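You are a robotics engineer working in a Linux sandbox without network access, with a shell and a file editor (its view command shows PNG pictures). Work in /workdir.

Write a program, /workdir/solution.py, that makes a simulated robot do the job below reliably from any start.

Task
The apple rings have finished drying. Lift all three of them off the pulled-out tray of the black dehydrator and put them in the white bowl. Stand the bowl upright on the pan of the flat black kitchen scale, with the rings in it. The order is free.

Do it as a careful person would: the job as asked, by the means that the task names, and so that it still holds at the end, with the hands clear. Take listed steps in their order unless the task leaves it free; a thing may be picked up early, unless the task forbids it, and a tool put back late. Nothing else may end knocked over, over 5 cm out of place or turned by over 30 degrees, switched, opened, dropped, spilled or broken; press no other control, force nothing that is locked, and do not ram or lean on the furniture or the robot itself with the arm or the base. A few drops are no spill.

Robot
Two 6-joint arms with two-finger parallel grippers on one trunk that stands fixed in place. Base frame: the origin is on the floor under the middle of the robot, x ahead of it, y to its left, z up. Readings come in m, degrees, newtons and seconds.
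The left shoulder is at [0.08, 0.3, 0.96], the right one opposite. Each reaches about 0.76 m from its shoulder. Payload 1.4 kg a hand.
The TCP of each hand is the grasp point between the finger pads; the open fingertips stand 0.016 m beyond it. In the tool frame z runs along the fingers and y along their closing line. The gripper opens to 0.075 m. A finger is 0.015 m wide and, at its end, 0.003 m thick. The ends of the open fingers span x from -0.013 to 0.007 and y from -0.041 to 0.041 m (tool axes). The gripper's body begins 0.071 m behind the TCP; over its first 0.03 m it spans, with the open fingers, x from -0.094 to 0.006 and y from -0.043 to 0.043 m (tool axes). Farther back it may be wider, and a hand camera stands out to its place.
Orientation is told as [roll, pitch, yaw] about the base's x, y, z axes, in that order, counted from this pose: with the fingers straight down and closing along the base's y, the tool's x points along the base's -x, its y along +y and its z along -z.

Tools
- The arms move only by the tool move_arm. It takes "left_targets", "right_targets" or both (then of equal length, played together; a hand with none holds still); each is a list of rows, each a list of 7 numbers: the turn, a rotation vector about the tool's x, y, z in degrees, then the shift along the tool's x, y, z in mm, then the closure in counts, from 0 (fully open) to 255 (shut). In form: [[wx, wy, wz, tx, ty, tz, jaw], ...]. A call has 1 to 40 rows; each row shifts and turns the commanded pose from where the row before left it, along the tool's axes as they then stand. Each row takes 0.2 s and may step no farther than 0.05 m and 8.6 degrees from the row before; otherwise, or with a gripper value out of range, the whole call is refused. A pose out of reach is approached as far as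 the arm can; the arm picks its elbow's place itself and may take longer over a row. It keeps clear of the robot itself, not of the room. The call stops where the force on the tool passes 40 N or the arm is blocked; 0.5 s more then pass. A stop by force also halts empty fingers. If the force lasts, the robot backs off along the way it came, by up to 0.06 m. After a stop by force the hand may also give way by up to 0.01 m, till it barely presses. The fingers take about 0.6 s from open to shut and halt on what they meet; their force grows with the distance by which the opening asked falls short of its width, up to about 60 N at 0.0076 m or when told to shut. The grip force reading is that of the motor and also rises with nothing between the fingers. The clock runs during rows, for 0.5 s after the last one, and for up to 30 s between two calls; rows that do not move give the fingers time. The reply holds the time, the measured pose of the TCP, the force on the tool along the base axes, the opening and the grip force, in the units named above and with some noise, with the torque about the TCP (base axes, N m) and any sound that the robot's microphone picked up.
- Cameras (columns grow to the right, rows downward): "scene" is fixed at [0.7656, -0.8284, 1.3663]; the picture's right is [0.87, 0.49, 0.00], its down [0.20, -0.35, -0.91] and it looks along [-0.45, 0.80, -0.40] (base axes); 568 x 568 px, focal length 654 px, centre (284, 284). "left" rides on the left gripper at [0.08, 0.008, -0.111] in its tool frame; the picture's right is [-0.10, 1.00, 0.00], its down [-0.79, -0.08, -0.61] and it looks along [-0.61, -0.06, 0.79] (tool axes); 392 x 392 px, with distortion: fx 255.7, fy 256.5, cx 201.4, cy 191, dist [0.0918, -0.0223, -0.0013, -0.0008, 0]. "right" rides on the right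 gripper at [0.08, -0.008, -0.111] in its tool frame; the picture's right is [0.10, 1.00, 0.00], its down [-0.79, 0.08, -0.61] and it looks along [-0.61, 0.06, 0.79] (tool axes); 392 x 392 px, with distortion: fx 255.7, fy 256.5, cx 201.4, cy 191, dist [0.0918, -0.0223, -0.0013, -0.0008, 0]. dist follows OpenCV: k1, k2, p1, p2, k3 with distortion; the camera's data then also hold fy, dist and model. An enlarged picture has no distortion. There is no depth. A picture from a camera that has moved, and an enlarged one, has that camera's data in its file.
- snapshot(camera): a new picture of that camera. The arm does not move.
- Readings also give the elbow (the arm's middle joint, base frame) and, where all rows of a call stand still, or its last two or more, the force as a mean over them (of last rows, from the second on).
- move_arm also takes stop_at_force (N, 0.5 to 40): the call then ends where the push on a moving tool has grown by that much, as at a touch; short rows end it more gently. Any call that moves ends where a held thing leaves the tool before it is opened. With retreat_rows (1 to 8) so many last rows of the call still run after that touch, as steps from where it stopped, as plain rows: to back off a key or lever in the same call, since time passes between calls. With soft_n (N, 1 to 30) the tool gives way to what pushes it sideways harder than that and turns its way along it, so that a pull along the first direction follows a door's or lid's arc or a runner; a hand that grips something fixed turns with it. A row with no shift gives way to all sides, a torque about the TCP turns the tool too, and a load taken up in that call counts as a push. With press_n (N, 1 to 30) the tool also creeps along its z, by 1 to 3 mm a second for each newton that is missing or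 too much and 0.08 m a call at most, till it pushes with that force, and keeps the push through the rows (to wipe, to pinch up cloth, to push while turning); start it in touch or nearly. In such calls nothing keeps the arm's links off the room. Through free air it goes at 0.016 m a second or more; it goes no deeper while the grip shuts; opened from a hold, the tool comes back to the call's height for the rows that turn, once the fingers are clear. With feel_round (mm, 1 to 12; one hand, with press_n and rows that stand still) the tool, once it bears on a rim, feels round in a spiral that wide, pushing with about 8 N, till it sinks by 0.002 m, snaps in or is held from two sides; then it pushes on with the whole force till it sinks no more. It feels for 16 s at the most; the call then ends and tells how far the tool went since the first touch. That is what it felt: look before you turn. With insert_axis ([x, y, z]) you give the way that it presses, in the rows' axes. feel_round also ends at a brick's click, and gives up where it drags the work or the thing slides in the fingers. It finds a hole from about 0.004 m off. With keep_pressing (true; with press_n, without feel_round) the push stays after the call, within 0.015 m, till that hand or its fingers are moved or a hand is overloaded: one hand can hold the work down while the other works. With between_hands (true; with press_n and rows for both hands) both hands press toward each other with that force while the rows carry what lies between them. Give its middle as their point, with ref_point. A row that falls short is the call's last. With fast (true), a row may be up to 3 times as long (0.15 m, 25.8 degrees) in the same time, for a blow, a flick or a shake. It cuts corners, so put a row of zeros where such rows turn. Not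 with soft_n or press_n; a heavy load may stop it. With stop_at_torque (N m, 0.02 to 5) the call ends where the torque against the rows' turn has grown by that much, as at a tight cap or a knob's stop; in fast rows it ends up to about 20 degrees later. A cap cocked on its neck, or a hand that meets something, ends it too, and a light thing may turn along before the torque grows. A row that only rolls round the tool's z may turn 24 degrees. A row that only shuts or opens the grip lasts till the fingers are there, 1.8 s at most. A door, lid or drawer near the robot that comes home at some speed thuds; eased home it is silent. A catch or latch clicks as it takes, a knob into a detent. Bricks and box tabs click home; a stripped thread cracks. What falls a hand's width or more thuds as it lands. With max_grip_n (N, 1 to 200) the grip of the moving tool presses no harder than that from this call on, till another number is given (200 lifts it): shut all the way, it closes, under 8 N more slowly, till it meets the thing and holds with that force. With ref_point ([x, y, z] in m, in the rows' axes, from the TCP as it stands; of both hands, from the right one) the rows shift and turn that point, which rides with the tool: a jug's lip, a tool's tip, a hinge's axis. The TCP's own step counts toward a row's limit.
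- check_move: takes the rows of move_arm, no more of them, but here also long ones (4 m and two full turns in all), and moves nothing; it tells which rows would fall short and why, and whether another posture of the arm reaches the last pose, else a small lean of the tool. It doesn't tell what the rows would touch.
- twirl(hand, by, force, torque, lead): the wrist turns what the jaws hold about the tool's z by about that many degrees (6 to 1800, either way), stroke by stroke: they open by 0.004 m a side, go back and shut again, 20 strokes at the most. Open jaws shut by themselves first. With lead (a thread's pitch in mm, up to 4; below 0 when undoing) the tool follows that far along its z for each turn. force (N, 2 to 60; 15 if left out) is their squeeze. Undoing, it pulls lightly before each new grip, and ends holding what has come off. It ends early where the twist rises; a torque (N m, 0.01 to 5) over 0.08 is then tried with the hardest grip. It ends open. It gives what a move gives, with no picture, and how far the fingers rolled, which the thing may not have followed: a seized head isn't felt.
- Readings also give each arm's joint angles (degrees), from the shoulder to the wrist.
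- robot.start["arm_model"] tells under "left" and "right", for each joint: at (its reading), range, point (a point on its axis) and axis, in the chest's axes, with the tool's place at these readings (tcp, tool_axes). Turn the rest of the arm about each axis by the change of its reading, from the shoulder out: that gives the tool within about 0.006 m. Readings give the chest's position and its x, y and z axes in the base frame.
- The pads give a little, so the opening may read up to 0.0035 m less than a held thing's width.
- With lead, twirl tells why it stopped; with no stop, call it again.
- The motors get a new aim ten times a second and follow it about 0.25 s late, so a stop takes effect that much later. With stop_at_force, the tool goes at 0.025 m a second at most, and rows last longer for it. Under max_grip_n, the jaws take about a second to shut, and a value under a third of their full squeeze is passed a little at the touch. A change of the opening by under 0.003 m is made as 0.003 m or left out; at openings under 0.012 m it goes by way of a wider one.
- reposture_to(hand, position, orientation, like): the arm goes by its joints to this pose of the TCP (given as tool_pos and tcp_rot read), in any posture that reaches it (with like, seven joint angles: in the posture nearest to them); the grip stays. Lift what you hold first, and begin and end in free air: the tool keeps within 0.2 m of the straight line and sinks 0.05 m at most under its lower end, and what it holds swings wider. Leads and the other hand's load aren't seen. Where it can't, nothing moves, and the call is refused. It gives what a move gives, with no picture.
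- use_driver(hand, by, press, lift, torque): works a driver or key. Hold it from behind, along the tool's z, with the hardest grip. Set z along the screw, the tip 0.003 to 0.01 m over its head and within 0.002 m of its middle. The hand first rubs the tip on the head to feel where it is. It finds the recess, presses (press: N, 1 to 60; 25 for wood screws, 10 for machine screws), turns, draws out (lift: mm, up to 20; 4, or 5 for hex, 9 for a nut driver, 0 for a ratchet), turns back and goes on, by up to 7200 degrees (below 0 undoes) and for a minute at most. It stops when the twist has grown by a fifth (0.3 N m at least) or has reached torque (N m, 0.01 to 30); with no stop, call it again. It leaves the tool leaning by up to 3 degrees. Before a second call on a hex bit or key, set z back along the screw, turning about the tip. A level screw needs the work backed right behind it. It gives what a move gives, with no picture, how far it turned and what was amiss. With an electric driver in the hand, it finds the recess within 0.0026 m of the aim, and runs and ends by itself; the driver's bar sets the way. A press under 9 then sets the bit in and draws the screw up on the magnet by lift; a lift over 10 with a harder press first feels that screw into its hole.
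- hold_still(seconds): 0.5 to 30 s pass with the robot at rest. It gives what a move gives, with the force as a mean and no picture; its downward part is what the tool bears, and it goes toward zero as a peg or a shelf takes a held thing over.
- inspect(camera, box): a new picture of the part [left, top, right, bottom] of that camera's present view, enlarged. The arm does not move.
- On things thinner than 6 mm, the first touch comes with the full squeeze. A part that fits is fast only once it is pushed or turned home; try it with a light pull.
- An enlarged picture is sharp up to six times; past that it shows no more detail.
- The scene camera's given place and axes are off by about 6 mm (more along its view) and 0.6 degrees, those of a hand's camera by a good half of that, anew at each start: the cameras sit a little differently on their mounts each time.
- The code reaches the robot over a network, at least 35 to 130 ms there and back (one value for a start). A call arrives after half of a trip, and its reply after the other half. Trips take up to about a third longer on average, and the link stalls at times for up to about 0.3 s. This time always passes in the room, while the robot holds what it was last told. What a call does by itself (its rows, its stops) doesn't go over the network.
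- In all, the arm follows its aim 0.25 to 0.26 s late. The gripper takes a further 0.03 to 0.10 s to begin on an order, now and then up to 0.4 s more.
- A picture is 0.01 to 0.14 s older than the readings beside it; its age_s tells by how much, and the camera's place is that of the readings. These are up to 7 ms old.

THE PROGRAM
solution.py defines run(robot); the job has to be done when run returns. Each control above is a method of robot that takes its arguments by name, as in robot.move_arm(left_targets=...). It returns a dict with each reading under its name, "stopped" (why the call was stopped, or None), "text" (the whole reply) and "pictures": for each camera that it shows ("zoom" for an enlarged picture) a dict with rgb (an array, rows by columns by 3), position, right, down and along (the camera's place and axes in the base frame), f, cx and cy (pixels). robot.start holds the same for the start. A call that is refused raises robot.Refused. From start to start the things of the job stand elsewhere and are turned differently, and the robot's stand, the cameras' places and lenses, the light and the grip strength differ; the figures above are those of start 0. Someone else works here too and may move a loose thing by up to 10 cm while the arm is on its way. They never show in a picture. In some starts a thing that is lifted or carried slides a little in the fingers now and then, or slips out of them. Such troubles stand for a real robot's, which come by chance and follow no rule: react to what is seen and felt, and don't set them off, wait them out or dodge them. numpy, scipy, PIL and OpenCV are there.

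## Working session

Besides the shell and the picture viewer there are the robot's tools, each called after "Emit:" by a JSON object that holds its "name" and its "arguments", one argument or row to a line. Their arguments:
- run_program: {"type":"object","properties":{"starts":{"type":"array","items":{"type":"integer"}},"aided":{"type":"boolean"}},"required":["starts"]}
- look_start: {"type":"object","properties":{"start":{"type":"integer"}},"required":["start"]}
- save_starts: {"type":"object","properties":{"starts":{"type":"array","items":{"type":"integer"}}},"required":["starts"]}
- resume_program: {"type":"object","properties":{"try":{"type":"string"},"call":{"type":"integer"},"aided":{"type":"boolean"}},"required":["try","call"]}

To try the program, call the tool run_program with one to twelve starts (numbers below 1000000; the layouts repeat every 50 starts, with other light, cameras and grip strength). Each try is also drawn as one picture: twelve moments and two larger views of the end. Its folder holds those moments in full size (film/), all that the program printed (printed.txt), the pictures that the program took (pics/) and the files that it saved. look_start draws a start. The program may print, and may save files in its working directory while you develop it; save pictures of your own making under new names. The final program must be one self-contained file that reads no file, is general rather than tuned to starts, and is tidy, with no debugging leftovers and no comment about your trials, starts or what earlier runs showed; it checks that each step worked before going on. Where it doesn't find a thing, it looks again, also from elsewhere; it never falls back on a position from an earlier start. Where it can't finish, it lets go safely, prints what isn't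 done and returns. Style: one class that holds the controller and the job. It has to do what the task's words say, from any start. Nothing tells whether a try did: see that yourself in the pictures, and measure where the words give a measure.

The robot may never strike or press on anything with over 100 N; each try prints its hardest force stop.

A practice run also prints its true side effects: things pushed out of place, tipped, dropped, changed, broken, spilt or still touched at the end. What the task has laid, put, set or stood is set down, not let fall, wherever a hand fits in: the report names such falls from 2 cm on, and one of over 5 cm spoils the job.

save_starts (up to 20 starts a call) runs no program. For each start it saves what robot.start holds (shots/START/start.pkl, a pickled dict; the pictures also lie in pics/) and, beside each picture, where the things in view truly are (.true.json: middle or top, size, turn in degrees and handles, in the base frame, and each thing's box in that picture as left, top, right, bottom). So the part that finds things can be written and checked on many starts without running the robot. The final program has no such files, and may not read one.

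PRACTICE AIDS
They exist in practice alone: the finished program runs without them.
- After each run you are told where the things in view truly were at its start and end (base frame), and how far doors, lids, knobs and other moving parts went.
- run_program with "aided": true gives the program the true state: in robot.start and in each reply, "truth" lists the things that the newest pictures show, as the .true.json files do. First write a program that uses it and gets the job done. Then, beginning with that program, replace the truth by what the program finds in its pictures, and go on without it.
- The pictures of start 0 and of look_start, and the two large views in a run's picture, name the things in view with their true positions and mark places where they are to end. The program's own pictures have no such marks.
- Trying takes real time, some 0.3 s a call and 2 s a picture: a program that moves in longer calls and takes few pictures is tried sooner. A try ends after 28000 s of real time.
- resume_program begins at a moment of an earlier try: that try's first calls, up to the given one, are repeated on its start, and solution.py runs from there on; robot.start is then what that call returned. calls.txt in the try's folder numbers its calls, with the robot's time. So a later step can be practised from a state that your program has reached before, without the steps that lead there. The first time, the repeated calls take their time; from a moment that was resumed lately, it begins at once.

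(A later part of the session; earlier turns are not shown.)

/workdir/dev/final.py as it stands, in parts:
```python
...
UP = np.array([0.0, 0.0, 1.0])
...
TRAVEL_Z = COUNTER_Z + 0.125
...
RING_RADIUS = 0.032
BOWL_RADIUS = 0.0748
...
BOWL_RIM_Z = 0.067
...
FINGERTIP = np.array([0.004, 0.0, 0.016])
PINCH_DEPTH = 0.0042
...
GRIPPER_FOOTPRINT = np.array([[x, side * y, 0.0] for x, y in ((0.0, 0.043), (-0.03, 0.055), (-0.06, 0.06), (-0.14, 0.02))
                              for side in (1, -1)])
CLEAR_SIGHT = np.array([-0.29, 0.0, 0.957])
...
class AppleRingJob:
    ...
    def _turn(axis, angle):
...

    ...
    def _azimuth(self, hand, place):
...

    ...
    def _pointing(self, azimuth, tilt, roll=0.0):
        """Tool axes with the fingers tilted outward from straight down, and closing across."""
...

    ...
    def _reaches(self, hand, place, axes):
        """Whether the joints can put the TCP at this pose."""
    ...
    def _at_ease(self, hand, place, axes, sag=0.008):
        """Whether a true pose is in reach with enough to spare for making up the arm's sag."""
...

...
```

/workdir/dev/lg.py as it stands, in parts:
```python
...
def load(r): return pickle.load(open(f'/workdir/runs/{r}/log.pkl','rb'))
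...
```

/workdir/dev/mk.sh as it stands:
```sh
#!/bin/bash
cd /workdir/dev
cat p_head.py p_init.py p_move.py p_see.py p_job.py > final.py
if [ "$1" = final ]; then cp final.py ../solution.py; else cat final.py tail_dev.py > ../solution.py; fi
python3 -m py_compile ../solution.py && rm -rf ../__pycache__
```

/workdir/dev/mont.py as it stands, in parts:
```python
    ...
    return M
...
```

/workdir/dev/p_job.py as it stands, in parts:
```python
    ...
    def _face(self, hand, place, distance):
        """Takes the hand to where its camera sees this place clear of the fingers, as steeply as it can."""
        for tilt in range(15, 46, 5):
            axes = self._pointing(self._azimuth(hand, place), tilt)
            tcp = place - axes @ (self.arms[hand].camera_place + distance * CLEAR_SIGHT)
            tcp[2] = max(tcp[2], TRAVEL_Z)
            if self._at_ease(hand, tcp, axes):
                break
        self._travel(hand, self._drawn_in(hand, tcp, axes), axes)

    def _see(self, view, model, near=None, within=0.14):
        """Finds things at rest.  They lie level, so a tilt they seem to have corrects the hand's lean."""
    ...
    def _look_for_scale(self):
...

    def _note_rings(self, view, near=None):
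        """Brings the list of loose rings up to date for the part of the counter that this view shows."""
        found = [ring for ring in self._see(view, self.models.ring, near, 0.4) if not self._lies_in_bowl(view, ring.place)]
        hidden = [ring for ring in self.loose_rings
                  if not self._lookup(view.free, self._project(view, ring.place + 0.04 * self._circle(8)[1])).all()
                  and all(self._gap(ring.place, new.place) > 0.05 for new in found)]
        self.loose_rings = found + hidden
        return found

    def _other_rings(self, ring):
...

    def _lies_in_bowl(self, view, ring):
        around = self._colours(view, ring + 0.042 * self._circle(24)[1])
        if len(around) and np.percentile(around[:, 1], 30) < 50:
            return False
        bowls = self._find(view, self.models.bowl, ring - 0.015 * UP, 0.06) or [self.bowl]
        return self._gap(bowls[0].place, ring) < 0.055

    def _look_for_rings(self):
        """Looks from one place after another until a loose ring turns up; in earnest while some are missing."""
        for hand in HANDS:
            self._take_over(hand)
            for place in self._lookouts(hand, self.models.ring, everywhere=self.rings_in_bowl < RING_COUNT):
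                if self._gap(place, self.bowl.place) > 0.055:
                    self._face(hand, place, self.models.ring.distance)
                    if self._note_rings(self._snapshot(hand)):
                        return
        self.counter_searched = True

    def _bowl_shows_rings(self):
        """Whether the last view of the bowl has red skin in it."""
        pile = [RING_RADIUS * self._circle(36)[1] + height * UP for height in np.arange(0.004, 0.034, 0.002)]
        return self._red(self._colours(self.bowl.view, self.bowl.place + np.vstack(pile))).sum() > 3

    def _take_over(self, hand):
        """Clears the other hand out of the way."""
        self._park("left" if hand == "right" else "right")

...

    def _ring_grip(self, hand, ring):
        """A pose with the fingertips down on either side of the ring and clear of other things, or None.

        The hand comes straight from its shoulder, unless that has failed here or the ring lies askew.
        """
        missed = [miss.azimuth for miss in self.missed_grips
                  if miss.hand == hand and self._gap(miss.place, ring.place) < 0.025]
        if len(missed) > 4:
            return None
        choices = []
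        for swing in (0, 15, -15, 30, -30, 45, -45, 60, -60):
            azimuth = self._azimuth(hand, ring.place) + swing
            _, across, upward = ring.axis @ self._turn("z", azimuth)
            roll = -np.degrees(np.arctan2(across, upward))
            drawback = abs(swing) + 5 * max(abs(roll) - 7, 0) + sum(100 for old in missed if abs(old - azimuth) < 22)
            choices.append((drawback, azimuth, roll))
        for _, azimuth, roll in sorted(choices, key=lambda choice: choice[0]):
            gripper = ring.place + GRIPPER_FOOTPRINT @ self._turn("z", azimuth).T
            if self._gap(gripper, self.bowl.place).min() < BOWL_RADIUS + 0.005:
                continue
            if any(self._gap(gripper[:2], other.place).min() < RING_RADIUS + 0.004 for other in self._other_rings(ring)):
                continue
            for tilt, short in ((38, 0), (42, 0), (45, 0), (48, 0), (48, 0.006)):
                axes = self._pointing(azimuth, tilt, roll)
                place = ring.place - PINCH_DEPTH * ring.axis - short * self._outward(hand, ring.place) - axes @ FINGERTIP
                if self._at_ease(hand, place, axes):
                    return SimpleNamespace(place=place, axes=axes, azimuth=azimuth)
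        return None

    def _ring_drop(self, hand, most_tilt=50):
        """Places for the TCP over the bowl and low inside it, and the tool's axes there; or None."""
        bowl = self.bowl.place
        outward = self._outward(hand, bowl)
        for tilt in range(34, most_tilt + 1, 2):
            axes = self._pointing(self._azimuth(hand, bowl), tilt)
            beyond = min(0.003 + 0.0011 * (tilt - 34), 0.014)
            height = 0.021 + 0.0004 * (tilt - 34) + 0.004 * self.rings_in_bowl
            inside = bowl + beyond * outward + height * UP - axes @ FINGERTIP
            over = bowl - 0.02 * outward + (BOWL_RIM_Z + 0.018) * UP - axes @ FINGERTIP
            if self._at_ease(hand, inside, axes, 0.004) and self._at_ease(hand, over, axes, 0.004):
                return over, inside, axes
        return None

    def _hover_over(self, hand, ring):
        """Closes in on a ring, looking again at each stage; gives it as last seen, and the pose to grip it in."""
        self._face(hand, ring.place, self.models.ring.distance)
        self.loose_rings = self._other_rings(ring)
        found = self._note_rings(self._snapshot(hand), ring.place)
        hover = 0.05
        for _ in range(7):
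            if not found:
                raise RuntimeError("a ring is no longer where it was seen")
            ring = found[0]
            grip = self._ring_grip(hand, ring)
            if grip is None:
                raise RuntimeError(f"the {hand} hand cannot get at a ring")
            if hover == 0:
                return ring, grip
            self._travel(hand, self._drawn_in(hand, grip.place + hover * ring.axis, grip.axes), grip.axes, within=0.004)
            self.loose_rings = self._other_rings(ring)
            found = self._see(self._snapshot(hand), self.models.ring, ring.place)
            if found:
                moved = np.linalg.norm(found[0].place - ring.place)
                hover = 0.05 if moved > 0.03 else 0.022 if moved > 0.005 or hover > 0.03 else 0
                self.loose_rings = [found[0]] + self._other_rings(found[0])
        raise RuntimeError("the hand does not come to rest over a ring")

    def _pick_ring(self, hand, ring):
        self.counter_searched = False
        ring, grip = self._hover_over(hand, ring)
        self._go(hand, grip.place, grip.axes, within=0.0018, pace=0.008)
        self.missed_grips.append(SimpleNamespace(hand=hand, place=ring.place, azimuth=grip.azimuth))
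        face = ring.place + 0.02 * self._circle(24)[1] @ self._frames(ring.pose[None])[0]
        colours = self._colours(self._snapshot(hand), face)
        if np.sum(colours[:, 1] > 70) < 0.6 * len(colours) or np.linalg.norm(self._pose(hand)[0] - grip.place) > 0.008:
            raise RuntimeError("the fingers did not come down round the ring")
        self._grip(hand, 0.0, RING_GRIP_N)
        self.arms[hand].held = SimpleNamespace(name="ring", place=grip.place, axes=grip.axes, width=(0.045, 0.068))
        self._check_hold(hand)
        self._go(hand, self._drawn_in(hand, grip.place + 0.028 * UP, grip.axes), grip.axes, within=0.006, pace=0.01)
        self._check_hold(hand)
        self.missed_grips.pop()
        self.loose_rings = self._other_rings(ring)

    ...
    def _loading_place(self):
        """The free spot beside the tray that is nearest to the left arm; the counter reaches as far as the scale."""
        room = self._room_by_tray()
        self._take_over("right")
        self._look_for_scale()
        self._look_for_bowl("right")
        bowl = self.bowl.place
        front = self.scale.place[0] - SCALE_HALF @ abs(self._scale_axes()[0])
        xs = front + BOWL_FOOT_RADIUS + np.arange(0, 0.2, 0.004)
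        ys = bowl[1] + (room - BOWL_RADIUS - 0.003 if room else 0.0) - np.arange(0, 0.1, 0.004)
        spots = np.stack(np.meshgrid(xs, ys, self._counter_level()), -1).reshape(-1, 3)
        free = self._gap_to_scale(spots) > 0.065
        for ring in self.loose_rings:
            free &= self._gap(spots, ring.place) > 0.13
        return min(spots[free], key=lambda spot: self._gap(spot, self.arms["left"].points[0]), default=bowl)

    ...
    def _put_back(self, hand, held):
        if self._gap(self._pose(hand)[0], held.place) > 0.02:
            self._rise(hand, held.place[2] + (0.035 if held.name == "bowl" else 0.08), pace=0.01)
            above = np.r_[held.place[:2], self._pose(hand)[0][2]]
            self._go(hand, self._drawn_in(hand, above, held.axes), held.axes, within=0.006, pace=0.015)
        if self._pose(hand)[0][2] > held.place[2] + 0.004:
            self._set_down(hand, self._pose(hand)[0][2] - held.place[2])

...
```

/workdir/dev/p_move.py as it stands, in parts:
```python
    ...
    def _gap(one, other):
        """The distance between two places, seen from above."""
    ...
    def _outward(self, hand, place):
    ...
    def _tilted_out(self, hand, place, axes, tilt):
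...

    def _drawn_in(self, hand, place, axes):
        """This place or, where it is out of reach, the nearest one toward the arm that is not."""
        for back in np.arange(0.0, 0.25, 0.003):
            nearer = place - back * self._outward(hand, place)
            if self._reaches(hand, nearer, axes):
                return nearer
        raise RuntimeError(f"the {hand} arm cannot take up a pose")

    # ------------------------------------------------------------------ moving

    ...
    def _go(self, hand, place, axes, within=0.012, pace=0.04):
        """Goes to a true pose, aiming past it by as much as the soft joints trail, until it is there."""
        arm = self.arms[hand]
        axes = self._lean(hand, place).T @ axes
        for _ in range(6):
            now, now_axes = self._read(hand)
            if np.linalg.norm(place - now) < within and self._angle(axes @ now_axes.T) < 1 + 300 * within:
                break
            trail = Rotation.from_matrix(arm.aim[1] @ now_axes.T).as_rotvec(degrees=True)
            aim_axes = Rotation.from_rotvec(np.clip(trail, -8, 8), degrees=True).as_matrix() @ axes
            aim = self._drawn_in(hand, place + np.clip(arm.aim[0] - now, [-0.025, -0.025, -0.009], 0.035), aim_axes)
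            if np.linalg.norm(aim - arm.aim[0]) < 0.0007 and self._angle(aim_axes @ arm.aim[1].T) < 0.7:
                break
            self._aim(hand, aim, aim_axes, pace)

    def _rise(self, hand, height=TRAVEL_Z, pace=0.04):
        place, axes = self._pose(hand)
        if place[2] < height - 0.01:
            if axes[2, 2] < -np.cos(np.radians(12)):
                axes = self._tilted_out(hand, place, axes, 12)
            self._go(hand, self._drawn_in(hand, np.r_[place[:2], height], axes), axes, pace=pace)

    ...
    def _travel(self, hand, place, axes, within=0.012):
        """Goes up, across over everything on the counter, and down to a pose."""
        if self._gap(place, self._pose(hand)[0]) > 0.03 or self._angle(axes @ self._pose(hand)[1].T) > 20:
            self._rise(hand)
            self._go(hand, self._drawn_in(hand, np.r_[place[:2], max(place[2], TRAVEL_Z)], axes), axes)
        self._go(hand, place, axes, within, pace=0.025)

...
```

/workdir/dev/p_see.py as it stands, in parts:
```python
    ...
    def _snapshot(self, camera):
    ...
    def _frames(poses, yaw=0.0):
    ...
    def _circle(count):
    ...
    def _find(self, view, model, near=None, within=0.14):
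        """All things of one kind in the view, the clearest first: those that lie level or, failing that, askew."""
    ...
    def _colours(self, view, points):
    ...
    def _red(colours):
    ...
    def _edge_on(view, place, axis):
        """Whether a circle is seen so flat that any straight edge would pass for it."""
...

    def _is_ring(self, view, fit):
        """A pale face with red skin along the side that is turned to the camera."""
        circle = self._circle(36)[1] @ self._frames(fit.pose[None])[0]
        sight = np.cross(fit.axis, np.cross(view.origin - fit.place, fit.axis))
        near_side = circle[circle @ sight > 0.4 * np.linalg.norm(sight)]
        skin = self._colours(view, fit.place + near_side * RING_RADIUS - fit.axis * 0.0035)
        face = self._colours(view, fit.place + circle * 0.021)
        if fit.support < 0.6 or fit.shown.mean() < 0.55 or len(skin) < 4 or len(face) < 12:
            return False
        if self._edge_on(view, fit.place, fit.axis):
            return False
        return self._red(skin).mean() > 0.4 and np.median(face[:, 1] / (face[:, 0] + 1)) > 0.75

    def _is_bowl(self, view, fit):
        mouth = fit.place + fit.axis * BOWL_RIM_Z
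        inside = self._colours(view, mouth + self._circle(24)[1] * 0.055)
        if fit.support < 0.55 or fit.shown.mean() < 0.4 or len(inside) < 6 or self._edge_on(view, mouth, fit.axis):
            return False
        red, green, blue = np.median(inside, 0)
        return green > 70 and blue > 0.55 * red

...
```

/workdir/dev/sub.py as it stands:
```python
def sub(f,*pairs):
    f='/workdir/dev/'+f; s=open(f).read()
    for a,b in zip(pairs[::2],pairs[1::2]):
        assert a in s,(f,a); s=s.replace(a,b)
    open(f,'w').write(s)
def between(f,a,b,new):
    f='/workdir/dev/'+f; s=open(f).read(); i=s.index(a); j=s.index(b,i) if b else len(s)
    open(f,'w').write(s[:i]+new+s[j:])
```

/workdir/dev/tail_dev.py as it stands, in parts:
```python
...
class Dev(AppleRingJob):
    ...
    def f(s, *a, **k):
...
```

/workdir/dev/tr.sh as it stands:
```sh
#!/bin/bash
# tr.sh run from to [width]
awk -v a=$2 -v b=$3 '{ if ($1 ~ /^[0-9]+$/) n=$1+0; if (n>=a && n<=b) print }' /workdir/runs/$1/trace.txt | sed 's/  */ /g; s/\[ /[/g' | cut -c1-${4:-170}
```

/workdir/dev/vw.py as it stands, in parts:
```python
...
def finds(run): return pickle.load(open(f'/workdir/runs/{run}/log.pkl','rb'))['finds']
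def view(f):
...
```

```bash
cd /workdir/dev && python3 - <<'E'
import pickle,numpy as np
out=pickle.load(open('feat.pkl','rb'))
def old(r): return r['support']>=.6 and r['red']>.4 and r['gr']>.75
def new(r): return r['support']>=.6 and r['gr']>.8 and (r['red']>.4 and (r['kind']=='L' or r['hole']<.68) or r['hole']<.68 and r['support']>.68 and r['yel']>-.01)
for nm,f in(('old',old),('new',new)):
    for k in 'LA':
        R=[r for r in out if r['kind']==k and (k=='L' or r['support']>.68)]
        print(nm,k,'true',sum(f(r) for r in R if r['err']<.02),'mid',sum(f(r) for r in R if .02<=r['err']<.035),'false',[(r['run'][-2:],r['n'],r['cam'][0],round(r['support'],2)) for r in R if r['err']>=.035 and f(r)])
E
./tr.sh 013_start75 85 125 190 | grep -v ' go ' | head -30; ./tr.sh 013_start73 140 160 200 | head -30
```

```text
old L true 223 mid 0 false []
old A true 55 mid 1 false [('68', 146, 's', np.float64(0.72))]
new L true 270 mid 0 false []
new A true 89 mid 2 false [('68', 223, 'l', np.float64(0.7))]
85 t108 FIND s ring ('true', [0.488, -0.113, 0.927], 0) ('true', [0.538, -0.021, 0.926], 157) ('true', [0.484, -0.109, 0.921], 0)
87 t114 FIND l ring [531.3 -5.5 929.2] s0.97 tilt[0.6 -24.7] e[-6.7 15.5 0.2]; ('true', [0.538, -0.021, 0.926], 157)
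87 t114 FIND l bowl ('true', [0.484, -0.11, 0.944], 0)
87 t114 _PICK_RING left
89 t121 FIND l ring [530.8 -8. 931.6] s0.95 tilt[0.4 -24.9] e[-7.2 13. 2.6]; ('true', [0.538, -0.021, 0.926], 157)
89 t121 FIND l bowl ('true', [0.484, -0.11, 0.944], 0)
95 t132 FIND l ring [535.5 -12. 930.7] s0.95 tilt[1. -24.8] e[-2.5 9. 1.7]; ('true', [0.538, -0.021, 0.926], 157)
101 t140 FIND l ring ('true', [0.485, -0.117, 0.927], 0) ('true', [0.538, -0.021, 0.926], 157) ('true', [0.481, -0.113, 0.921], 0)
101 t140 !! a ring is no longer where it was seen
101 t140 _CLEAR_HANDS
102 t145 grip l 75 -> w75.0 F0.0
104 t149 grip r 75 -> w75.0 F0.1
104 t149 _LOOK_FOR_RINGS
105 t149 FIND s ring ('true', [0.485, -0.117, 0.927], 0) ('true', [0.538, -0.021, 0.926], 157) ('true', [0.481, -0.113, 0.921], 0)
107 t155 FIND l ring [531.3 -6.3 929.2] s0.95 tilt[0.7 -24.7] e[-6.7 14.7 0.2]; ('true', [0.538, -0.021, 0.926], 157)
107 t155 FIND l bowl ('true', [0.481, -0.114, 0.944], 0)
107 t155 _PICK_RING left
109 t162 FIND l ring [531. -8.6 931.6] s0.99 tilt[0.3 -24.8] e[-7. 12.4 2.6]; ('true', [0.538, -0.021, 0.926], 157)
109 t162 FIND l bowl ('true', [0.481, -0.114, 0.944], 0)
115 t174 FIND l ring [535.8 -10.3 931.2] s0.92 tilt[1.1 -24.8] e[-2.2 10.7 2.2]; ('true', [0.538, -0.021, 0.926], 157)
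119 t180 FIND l ring ('true', [0.481, -0.118, 0.927], 0) ('true', [0.538, -0.021, 0.926], 157) ('true', [0.478, -0.113, 0.921], 0)
119 t180 !! a ring is no longer where it was seen
119 t180 _CLEAR_HANDS
120 t185 grip l 75 -> w75.0 F0.1
121 t188 grip r 75 -> w75.0 F0.1
121 t188 _LOOK_FOR_RINGS
122 t188 FIND s ring ('true', [0.481, -0.118, 0.927], 0) ('true', [0.538, -0.021, 0.926], 157) ('true', [0.478, -0.113, 0.921], 0)
124 t194 FIND l ring [531.7 -5.6 929.8] s0.97 tilt[0.4 -24.6] e[-6.3 15.4 0.8]; ('true', [0.538, -0.021, 0.926], 157)
124 t194 FIND l bowl ('true', [0.477, -0.115, 0.944], 0)
124 t194 _PICK_RING left
140 t240 grip r 0 -> w12.0 F30.3
141 t240 HELD s0.59 foot [-5.9 53.2 73.1] tilt [-3.1 -2.2] ([0.456, -0.16, 0.946], 4)
144 t244 go r [385.6 -171.4 1010.1] tilt16 n3 err [1. 0.9 -1.8] 0.4deg trail [12.8 8. 25.3] w12.0
145 t244 HELD s0.53 foot [-5. 53.8 72.9] tilt [0.1 -0.6] ([0.453, -0.155, 0.97], 1)
146 t246 go r [404.7 -234. 1010.1] tilt16 n1 err [0.1 3.8 3.2] 1.1deg trail [12.7 4.2 22.1] w12.0
147 t248 grip r 40 -> w40.0 F0.0
147 t248 !! DROPPED bowl at 0.108
147 t248 !! DROPPED bowl at 0.108
147 t248 _CLEAR_HANDS
147 t248 grip l 75 -> w75.2 F0.0
148 t249 grip r 75 -> w75.2 F0.0
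149 t252 go r [299.9 -300. 1055. ] tilt15 n1 err [5. 0.8 7.3] 1.6deg trail [-2.9 0.1 -0.5] w75.2
149 t252 _LOOK_FOR_RINGS
150 t252 FIND s ring ('true', [0.467, -0.214, 0.936], 17) ('true', [0.497, -0.169, 0.946], 43) ('true', [0.471, -0.216, 0.93], 17)
151 t258 go l [459.2 103. 1053.6] tilt25 n1 err [-2.1 2.6 4.6] 0.6deg trail [0.1 -3. -3.2] w75.2
152 t258 FIND l ring ('true', [0.467, -0.214, 0.936], 17) ('true', [0.497, -0.169, 0.946], 43) ('true', [0.471, -0.216, 0.93], 17)
153 t265 go l [505. 290.1 1053.6] tilt25 n1 err [-0.4 -2.8 -2.1] 0.4deg trail [0.5 -0.2 -1.1] w75.2
154 t265 FIND l ring ('true', [0.467, -0.214, 0.936], 17) ('true', [0.497, -0.169, 0.946], 43) ('true', [0.471, -0.216, 0.93], 17)
155 t272 go l [350.4 -37.4 1053.6] tilt25 n1 err [2. 1.6 0.1] 0.5deg trail [-1.4 -1.8 -1.1] w75.2
156 t272 FIND l ring [545.3 -186.2 910.1] s0.71 tilt[-26.7 -30.6] e[48.3 -17.2 -38.9]; ('true', [0.467, -0.214, 0.936], 17) ('true', [0.497, -0.169, 0.946], 43) ('true', [0.471, -0.216, 0.93], 17)
156 t272 FIND l bowl [484.1 -202.4 910. ] s0.84 tilt[-0.8 15.2] e[11.1 7.6 -9. ]; ('true', [0.473, -0.21, 0.953], 17)
156 t272 _WEIGH_BOWL
157 t279 go l [299.9 300. 1055. ] tilt15 n1 err [1.9 -0.2 -2.1] 0.7deg trail [-3.3 -1.6 1. ] w75.2
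157 t279 !! the right arm cannot take up a pose
157 t279 _CLEAR_HANDS
157 t279 grip l 75 -> w75.2 F0.1
157 t279 grip r 75 -> w75.2 F0.1
157 t279 _WEIGH_BOWL
157 t279 !! the right arm cannot take up a pose
157 t279 _CLEAR_HANDS
```

```bash
cd /workdir/dev && python3 vw.py 013_start75:85,87,89,93,95,97,274,349,360 013_start73:146,150,152,154,156; python3 - <<'E'
import sys; sys.path.insert(0,'/workdir/dev')
from vw import *
print([(f['n'],f['model'][0],f['view']['camera'][0]) for f in finds('013_start75') if 80<f['n']<125]); print([(f['n'],f['model'][0],f['view']['camera'][0]) for f in finds('013_start73') if 120<f['n']<170])
E
```

```text
[(85, 'r', 's'), (87, 'r', 'l'), (87, 'b', 'l'), (89, 'r', 'l'), (89, 'b', 'l'), (95, 'r', 'l'), (101, 'r', 'l'), (105, 'r', 's'), (107, 'r', 'l'), (107, 'b', 'l'), (109, 'r', 'l'), (109, 'b', 'l'), (115, 'r', 'l'), (119, 'r', 'l'), (122, 'r', 's'), (124, 'r', 'l'), (124, 'b', 'l')]
[(121, 'r', 'r'), (123, 'r', 'r'), (125, 'r', 'r'), (127, 'r', 'r'), (128, 's', 's'), (130, 's', 'r'), (132, 'b', 'r'), (135, 'b', 'r'), (137, 'b', 'r'), (141, 'b', 'r'), (145, 'b', 'r'), (150, 'r', 's'), (152, 'r', 'l'), (154, 'r', 'l'), (156, 'r', 'l'), (156, 'b', 'l')]
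```

View /workdir/dev/a.png

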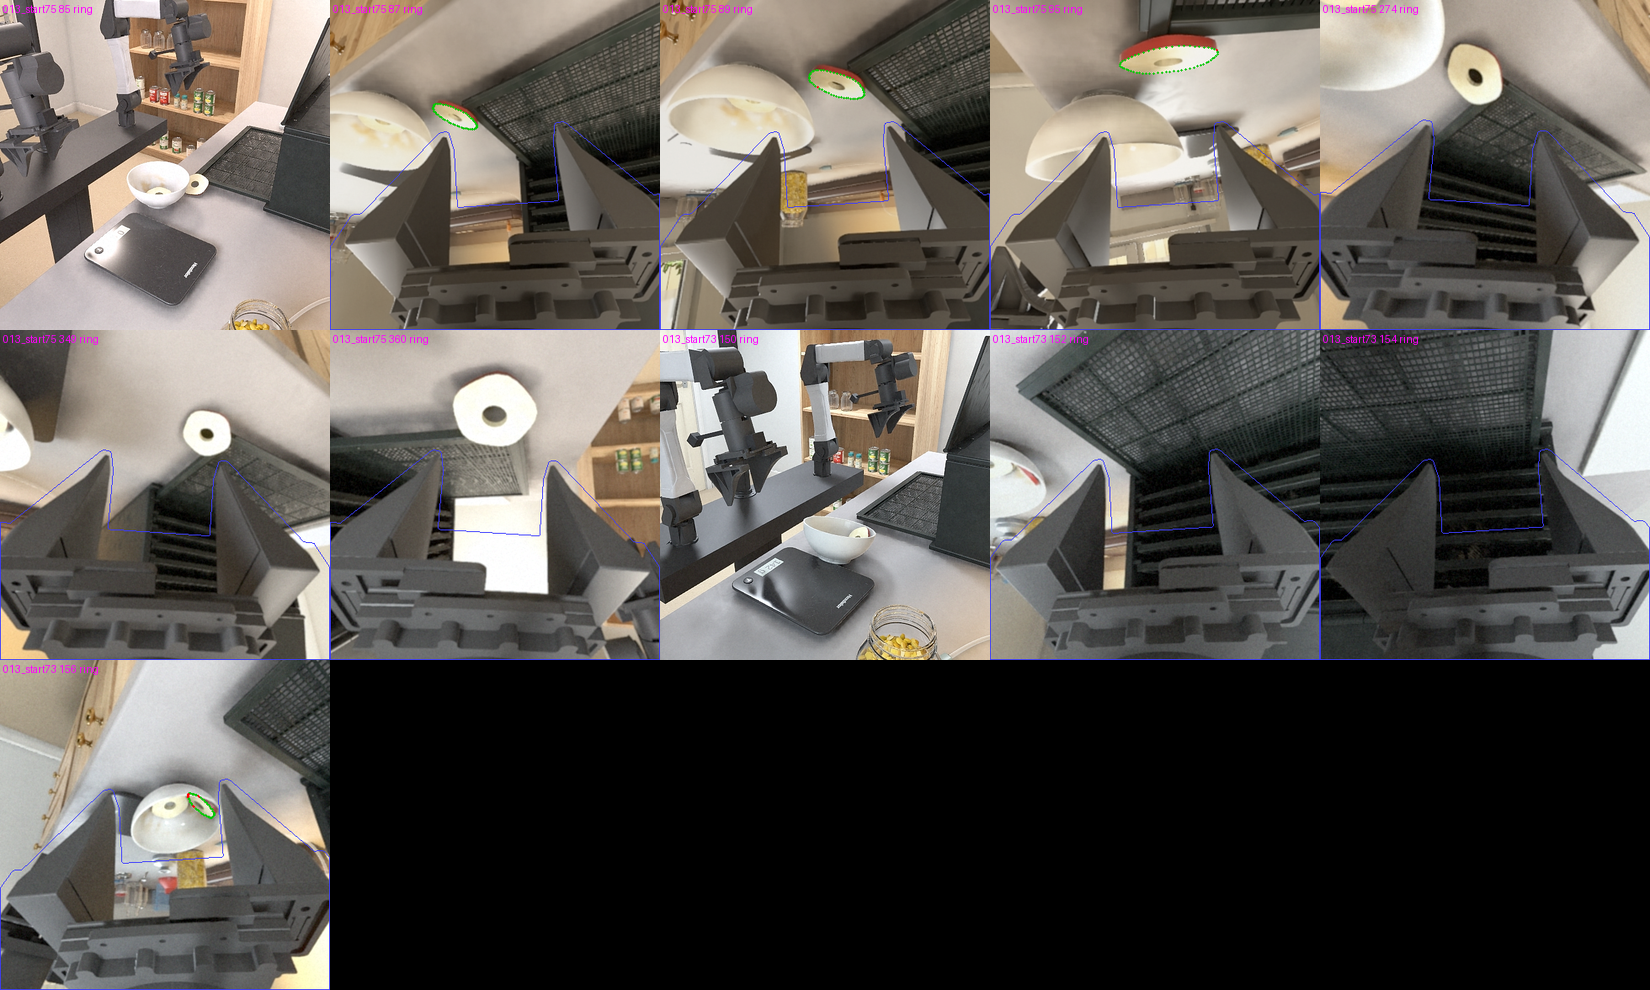

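```bash
cd /workdir/dev && ./tr.sh 013_start73 128 132 200; python3 - <<'E'
import sys; sys.path.insert(0,'/workdir/dev')
from vw import *
from final import *
L=pickle.load(open('/workdir/runs/013_start73/log.pkl','rb'))
f=[f for f in L['finds'] if f['n']==130][0]; sc=f['fits'][0][0][:3]
m=[m for m in L['moves'] if m[1]=='right'][-1]; print(m)
place=sc+J._turn('z',J._azimuth('right',sc))@J.models.scale.focus
for tilt in range(5,46,5):
    axes=J._pointing(J._azimuth('right',place),tilt); tcp=place-axes@(J.arms['right'].camera_place+.29*CLEAR_SIGHT); tcp[2]=max(tcp[2],TRAVEL_Z)
    print(tilt,tcp*1000,J._at_ease('right',tcp,axes),J._reaches('right',tcp,axes),[J._reaches('right',tcp+dz*UP,axes) for dz in(-.01,.01,.02,.03)])
print(J.arms['right'].limits)
E
```

```text
128 t211 FIND s scale [493.2 -337.1 941.8] s0.84 tilt[1. 1.1] e[13.2 -7.1 13.8];
129 t221 go r [352.8 -321.3 1092.5] tilt15 n1 err [0.6 -3.1 -0.9] 0.7deg trail [-0.4 1.3 0.1] w75.2
130 t221 FIND r scale [485.4 -338.2 931.6] s0.80 tilt[1.2 0.7] e[5.4 -8.2 3.6];
131 t227 go r [407.3 -162.4 1085.3] tilt20 n1 err [-2. -1.2 0.5] 0.6deg trail [1.6 2.4 -0.3] w75.2
132 t227 FIND r bowl [457.1 -141.4 921.9] s0.89 tilt[-1.2 -1.2] e[4.1 9.6 11.9];
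132 t227 _CARRY_BOWL
(149, 'right', (array([ 0.3, -0.3,  1.1]), array([[-0.9,  0. ,  0.4],
       [ 0. ,  1. ,  0. ],
       [-0.4,  0. , -0.9]])), {'stopped': None, 'time': 252.1, 'right_tool_pos': [0.3049, -0.2992, 1.0623], 'right_tcp_rot': [2.6, -21.8, -1.4], 'right_wrist_force': [1.3, -1.3, -0.5], 'right_wrist_torque': [0.1, -0.05, -0.02], 'right_grip_width': 0.0752, 'right_gripper_force': 0.1, 'right_joint angles': [-1.6, -13.4, 0.0, 97.5, 74.1, 87.3, -0.2], 'right_elbow': [0.0188, -0.2988, 1.2169], "right joints allow a turn about the tool's z of": [130.0, -120.0]})
5 [ 413.7 -324.5 1096.5] False False [False, False, False, False]
10 [ 399.5 -323.2 1094.3] False False [False, False, False, False]
15 [ 385.5 -321.9 1090.9] False False [True, False, False, False]
20 [ 371.8 -320.7 1086.3] True True [True, True, True, False]
25 [ 358.6 -319.5 1080.5] True True [True, True, True, True]
30 [ 346.  -318.4 1073.6] True True [True, True, True, True]
35 [ 334.  -317.3 1065.6] True True [True, True, True, True]
40 [ 322.7 -316.3 1056.5] True True [True, True, True, True]
45 [ 312.3 -315.4 1046.6] True True [True, True, True, True]
[[-148.  173.]
 [ -88.  118.]
 [   0.    0.]
 [  28.  175.]
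 [ -88.   88.]
 [   2.  178.]
 [-118.  118.]]
```

```bash
cd /workdir/dev && python3 - <<'E'
from sub import *
between('p_move.py','    def _drawn_in','    # ------------------------------------------------------------------ moving','''    def _within_reach(self, hand, place, axes):
        """This pose or the nearest one that the joints allow: drawn in toward the arm or, failing that, tilted out."""
        for tilt in (0, 5, 10, 20):
            tilted = self._tilted_out(hand, place, axes, tilt)
            for back in np.arange(0.0, 0.25, 0.003):
                nearer = place - back * self._outward(hand, place)
                if self._reaches(hand, nearer, tilted):
                    return nearer, tilted
        raise RuntimeError(f"the {hand} arm cannot take up a pose")

''')
sub('p_move.py',
'''            aim = self._drawn_in(hand, place + np.clip(arm.aim[0] - now, [-0.025, -0.025, -0.009], 0.035), aim_axes)
''','''            aim = place + np.clip(arm.aim[0] - now, [-0.025, -0.025, -0.009], 0.035)
            aim, aim_axes = self._within_reach(hand, aim, aim_axes)
''',
'self._go(hand, self._drawn_in(hand, np.r_[place[:2], height], axes), axes, pace=pace)','self._go(hand, np.r_[place[:2], height], axes, pace=pace)',
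'self._go(hand, self._drawn_in(hand, np.r_[place[:2], max(place[2], TRAVEL_Z)], axes), axes)','self._go(hand, np.r_[place[:2], max(place[2], TRAVEL_Z)], axes)')
sub('p_job.py',
'self._travel(hand, self._drawn_in(hand, tcp, axes), axes)','self._travel(hand, tcp, axes)',
'self._go(hand, self._drawn_in(hand, grip.place + 0.028 * UP, grip.axes), grip.axes, within=0.006, pace=0.01)','self._go(hand, grip.place + 0.028 * UP, grip.axes, within=0.006, pace=0.01)',
'self._go(hand, self._drawn_in(hand, above, held.axes), held.axes, within=0.006, pace=0.015)','self._go(hand, above, held.axes, within=0.006, pace=0.015)',
'''        self.missed_grips.append(SimpleNamespace(hand=hand, place=ring.place, azimuth=grip.azimuth))
''','''        self.missed_grips.append(grip)
''',
'''        found = [ring for ring in self._see(view, self.models.ring, near, 0.4) if not self._lies_in_bowl(view, ring.place)]
''','''        found = self._see_loose_rings(view, near, 0.4)
''',
'''    def _note_rings(self''','''    def _see_loose_rings(self, view, near, within):
        rings = self._see(view, self.models.ring, near, within)
        return [ring for ring in rings if not self._lies_in_bowl(view, ring.place)]

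    def _note_rings(self''',
'''            self._look_for_scale()
        if not self._bowl_shows_rings():''','''            self.loose_rings = []
            self._look_for_scale()
        if not self._bowl_shows_rings():''')
between('p_job.py','    def _lies_in_bowl','    def _look_for_rings','''    def _lies_in_bowl(self, view, ring):
        """Whether a ring has light ground round it, and is seen through the bowl's mouth."""
        around = self._colours(view, ring + 0.042 * self._circle(24)[1])
        if len(around) and np.percentile(around[:, 1], 30) < 50:
            return False
        bowl = (self._find(view, self.models.bowl, ring - 0.015 * UP, 0.1) or [self.bowl])[0]
        mouth, sight = bowl.place + BOWL_RIM_Z * bowl.axis, ring - view.origin
        entry = view.origin + sight * ((mouth - view.origin) @ bowl.axis) / (sight @ bowl.axis)
        return np.linalg.norm(entry - mouth) < BOWL_RADIUS - 0.005 or self._gap(bowl.place, ring) < 0.04

''')
between('p_job.py','    def _bowl_shows_rings','    def _take_over','''    def _bowl_shows_rings(self):
        """Whether the last view of the bowl has a ring in it, or at least some red skin."""
        pile = [RING_RADIUS * self._circle(36)[1] + height * UP for height in np.arange(0.004, 0.034, 0.002)]
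        skin = self._red(self._colours(self.bowl.view, self.bowl.place + np.vstack(pile)))
        return skin.sum() > 3 or bool(self._find(self.bowl.view, self.models.ring, self.bowl.place + 0.02 * UP, 0.05))

''')
between('p_job.py','    def _ring_grip','    def _ring_drop','''    def _ring_grip(self, hand, ring):
        """A pose with the fingertips down on either side of the ring and clear of other things, or None.

        The hand comes straight from its shoulder, unless the ring lies askew or has been missed from there;
        after a miss it also reaches a little deeper.
        """
        missed = [miss.azimuth for miss in self.missed_grips
                  if miss.hand == hand and self._gap(miss.ring, ring.place) < 0.025]
        if len(missed) > 4:
            return None
        tips = ring.place - (PINCH_DEPTH + 0.001 * min(len(missed), 3)) * ring.axis
        others = np.array([other.place for other in self._other_rings(ring)]).reshape(-1, 1, 3)
        choices = []
        for swing in (0, 15, -15, 30, -30, 45, -45, 60, -60):
            azimuth = self._azimuth(hand, ring.place) + swing
            away, across, upward = ring.axis @ self._turn("z", azimuth)
            roll, steeper = -np.degrees(np.arctan2(across, upward)), max(np.degrees(np.arctan2(away, upward)) - 7, 0)
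            drawback = abs(swing) + 5 * max(abs(roll) - 7, 0) + sum(100 for old in missed if abs(old - azimuth) < 22)
            choices.append((drawback, azimuth, roll, steeper))
        for _, azimuth, roll, steeper in sorted(choices, key=lambda choice: choice[0]):
            gripper = ring.place + GRIPPER_FOOTPRINT @ self._turn("z", azimuth).T
            if self._gap(gripper, self.bowl.place).min() < BOWL_RADIUS + 0.005:
                continue
            if self._gap(gripper[:2], others).min(initial=1) < RING_RADIUS + 0.004:
                continue
            for tilt, short in ((38, 0), (42, 0), (45, 0), (48, 0), (48, 0.006)):
                axes = self._pointing(azimuth, tilt - steeper, roll)
                place = tips - short * self._outward(hand, ring.place) - axes @ FINGERTIP
                if self._at_ease(hand, place, axes):
                    return SimpleNamespace(hand=hand, ring=ring.place, azimuth=azimuth, place=place, axes=axes)
        return None

''')
between('p_job.py','    def _hover_over','    def _pick_ring','''    def _hover_over(self, hand, ring):
        """Closes in on a ring, looking again at each stage; gives it as last seen, and the pose to grip it in."""
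        self._face(hand, ring.place, self.models.ring.distance)
        self.loose_rings = self._other_rings(ring)
        found = self._note_rings(self._snapshot(hand), ring.place)
        if not found:
            raise RuntimeError("a ring is no longer where it was seen")
        hover = 0.05
        for _ in range(7):
            ring, grip = found[0], self._ring_grip(hand, found[0])
            if grip is None:
                raise RuntimeError(f"the {hand} hand cannot get at a ring")
            if hover == 0:
                return ring, grip
            self._travel(hand, grip.place + hover * ring.axis, grip.axes, within=0.004)
            self.loose_rings = self._other_rings(ring)
            found = self._see_loose_rings(self._snapshot(hand), ring.place, 0.14)
            if not found:
                break
            moved = np.linalg.norm(found[0].place - ring.place)
            hover = 0.05 if moved > 0.03 else 0.022 if moved > 0.005 or hover > 0.03 else 0
            self.loose_rings = [found[0]] + self._other_rings(found[0])
        self.missed_grips.append(grip)
        raise RuntimeError("the hand did not come to rest over a ring")

''')
between('p_see.py','    def _is_ring','    def _is_bowl','''    def _is_ring(self, view, fit):
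        """A pale face with a darker hole in it or, where it lies level, with red skin along its near side."""
        circle = self._circle(36)[1] @ self._frames(fit.pose[None])[0]
        sight = np.cross(fit.axis, np.cross(view.origin - fit.place, fit.axis))
        near_side = circle[circle @ sight > 0.4 * np.linalg.norm(sight)]
        skin = self._colours(view, fit.place + near_side * RING_RADIUS - fit.axis * 0.0035)
        face, hole = (self._colours(view, fit.place + circle * radius) for radius in (0.021, 0.005))
        if fit.support < 0.6 or fit.shown.mean() < 0.55 or len(face) < 12 or self._edge_on(view, fit.place, fit.axis):
            return False
        red, green, blue = np.median(face, 0)
        holed = fit.support > 0.7 and len(hole) > 0 and np.percentile(hole[:, 1], 30) < 0.68 * green
        skinned = fit.axis[2] > 0.97 and len(skin) > 3 and self._red(skin).mean() > 0.4
        return green > max(0.78 * red, 0.98 * blue) and (holed or skinned)

''')
E
grep -n _drawn_in p_*.py tail_dev.py; ./mk.sh; time python3 t_b.py ring scene,hand
```

```text
S8 exp 3 18(0.94) 17(0.94)
S28 exp 3 8(0.97) 9(0.95)
4.10.23lookb exp 3 21(0.97) 20(0.95)
4.10.25lookb2 exp 2 20(0.95)
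4.13.6look exp 3 17(0.97) 19(0.97)
4.13.10hover exp 2 9(0.98)
4.13.23lookb exp 2 20(0.94)
4.13.27corner exp 3 32(0.96) 37(0.95) 26(0.91)
6.12.28out exp 0 378(0.71)
tp 228 [0.66 0.67 0.71 0.78 0.78 0.81 0.86 0.87 0.88 0.88 0.89 0.89 0.89 0.91
 0.91] fp [0.71 0.95] t 1.9442327845868448 7.260753154754639
real	4m32.548s
user	4m23.826s
sys	0m7.639s
```

View /workdir/dev/a.png

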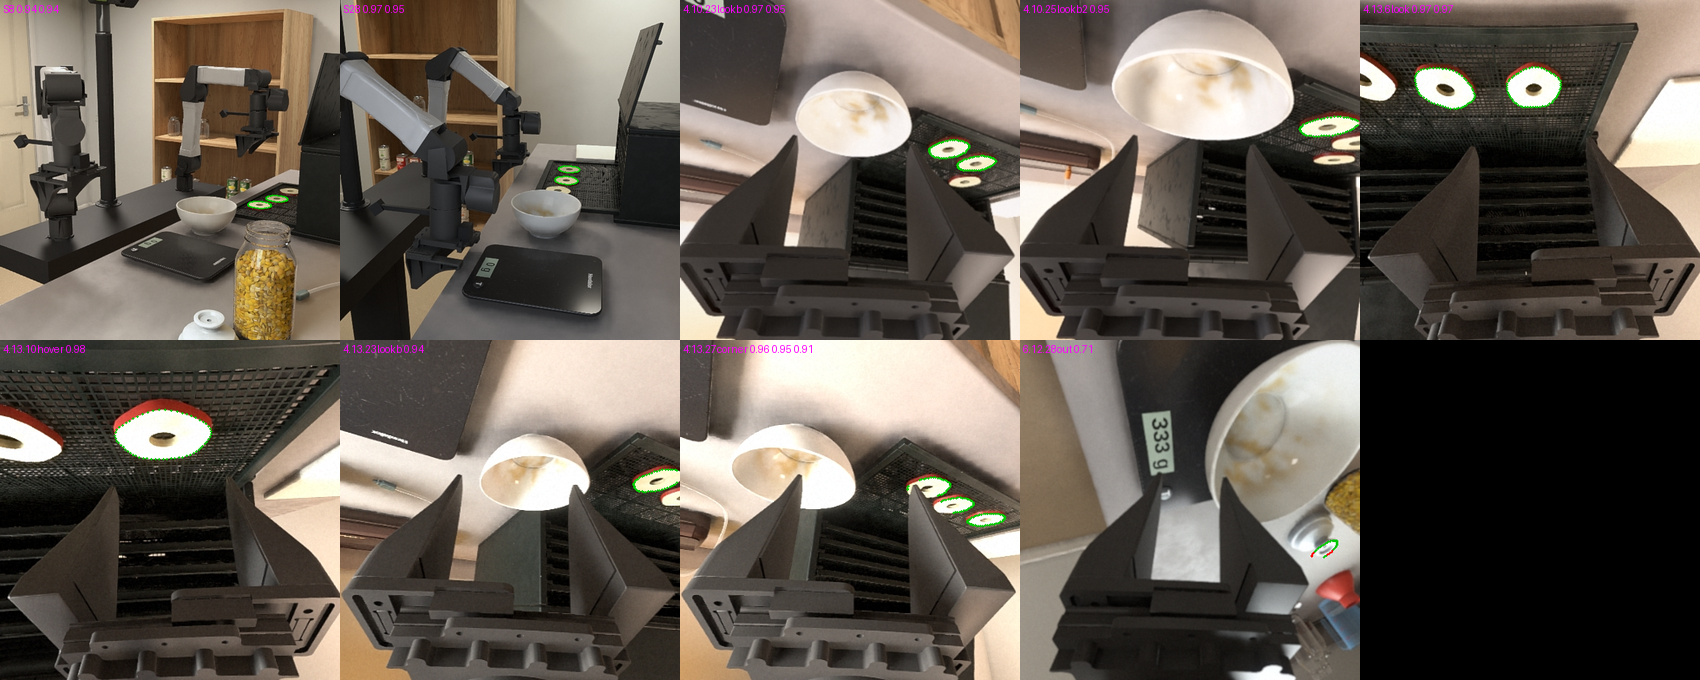

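```bash
cd /workdir/dev && python3 - <<'E'
import json,glob,collections
c=collections.Counter(); P={}
for s in range(40):
    for f in glob.glob(f'/workdir/shots/{s}/**/*.true.json',recursive=True):
        T=json.load(open(f)); T=T if isinstance(T,list) else T.get('things',T)
        for t in T:
            p=t.get('centre') or t.get('top') or t.get('middle')
            if p and .28<p[0]<.85 and -.7<p[1]<.6: P.setdefault(t['name'],set()).add((s,tuple(p),tuple(t.get('size',()))))
for k,v in P.items(): print(k,len({x[0] for x in v}),sorted(v)[0], 'ymax',max(x[1][1] for x in v))
E
```

```text
apple ring 40 (0, (0.475, 0.06, 0.931), (0.066, 0.066, 0.006)) ymax 0.35
used dish 40 (0, (0.503, -0.146, 0.944), (0.15, 0.148, 0.068)) ymax -0.038
kitchen scale pan 36 (0, (0.498, -0.33, 0.928), (0.146, 0.14)) ymax -0.23
kitchen scale tare button 40 (0, (0.394, -0.385, 0.929), ()) ymax -0.285
kitchen scale 40 (0, (0.48, -0.33, 0.919), (0.17, 0.22, 0.018)) ymax -0.23
bottom drying tray 40 (0, (0.607, 0.15, 0.931), (0.385, 0.392, 0.011)) ymax 0.25
top left unit drawer 40 (0, (0.558, 0.38, 0.781), ()) ymax 0.48
cutting board 13 (0, (0.63, 0.525, 0.917), (0.19, 0.27, 0.014)) ymax 0.525
dehydrator door 8 (0, (0.647, 0.15, 1.243), ()) ymax 0.25
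second left unit drawer 26 (1, (0.608, 0.43, 0.637), ()) ymax 0.48
right middle cupboard door 22 (1, (0.409, -0.495, 0.511), ()) ymax -0.445
left middle cupboard door 7 (4, (0.409, -0.095, 0.511), ()) ymax -0.095
```

```bash
cd /workdir/dev && python3 - <<'E'
from sub import *
sub('p_see.py','''        holed = fit.support > 0.7 and len(hole) > 0 and np.percentile(hole[:, 1], 30) < 0.68 * green
''','''        creamy = blue < 0.95 * green or green > 245
        holed = creamy and fit.support > 0.7 and len(hole) > 0 and np.percentile(hole[:, 1], 30) < 0.68 * green
''','return green > max(0.78 * red, 0.98 * blue) and (holed or skinned)','return green > 0.78 * red and (holed or skinned)',
'"""A pale face with a darker hole','"""A creamy face with a darker hole')
E
./mk.sh; grep -n "^MESS" ../solution.py
```

```text
1137:MESS = True
```

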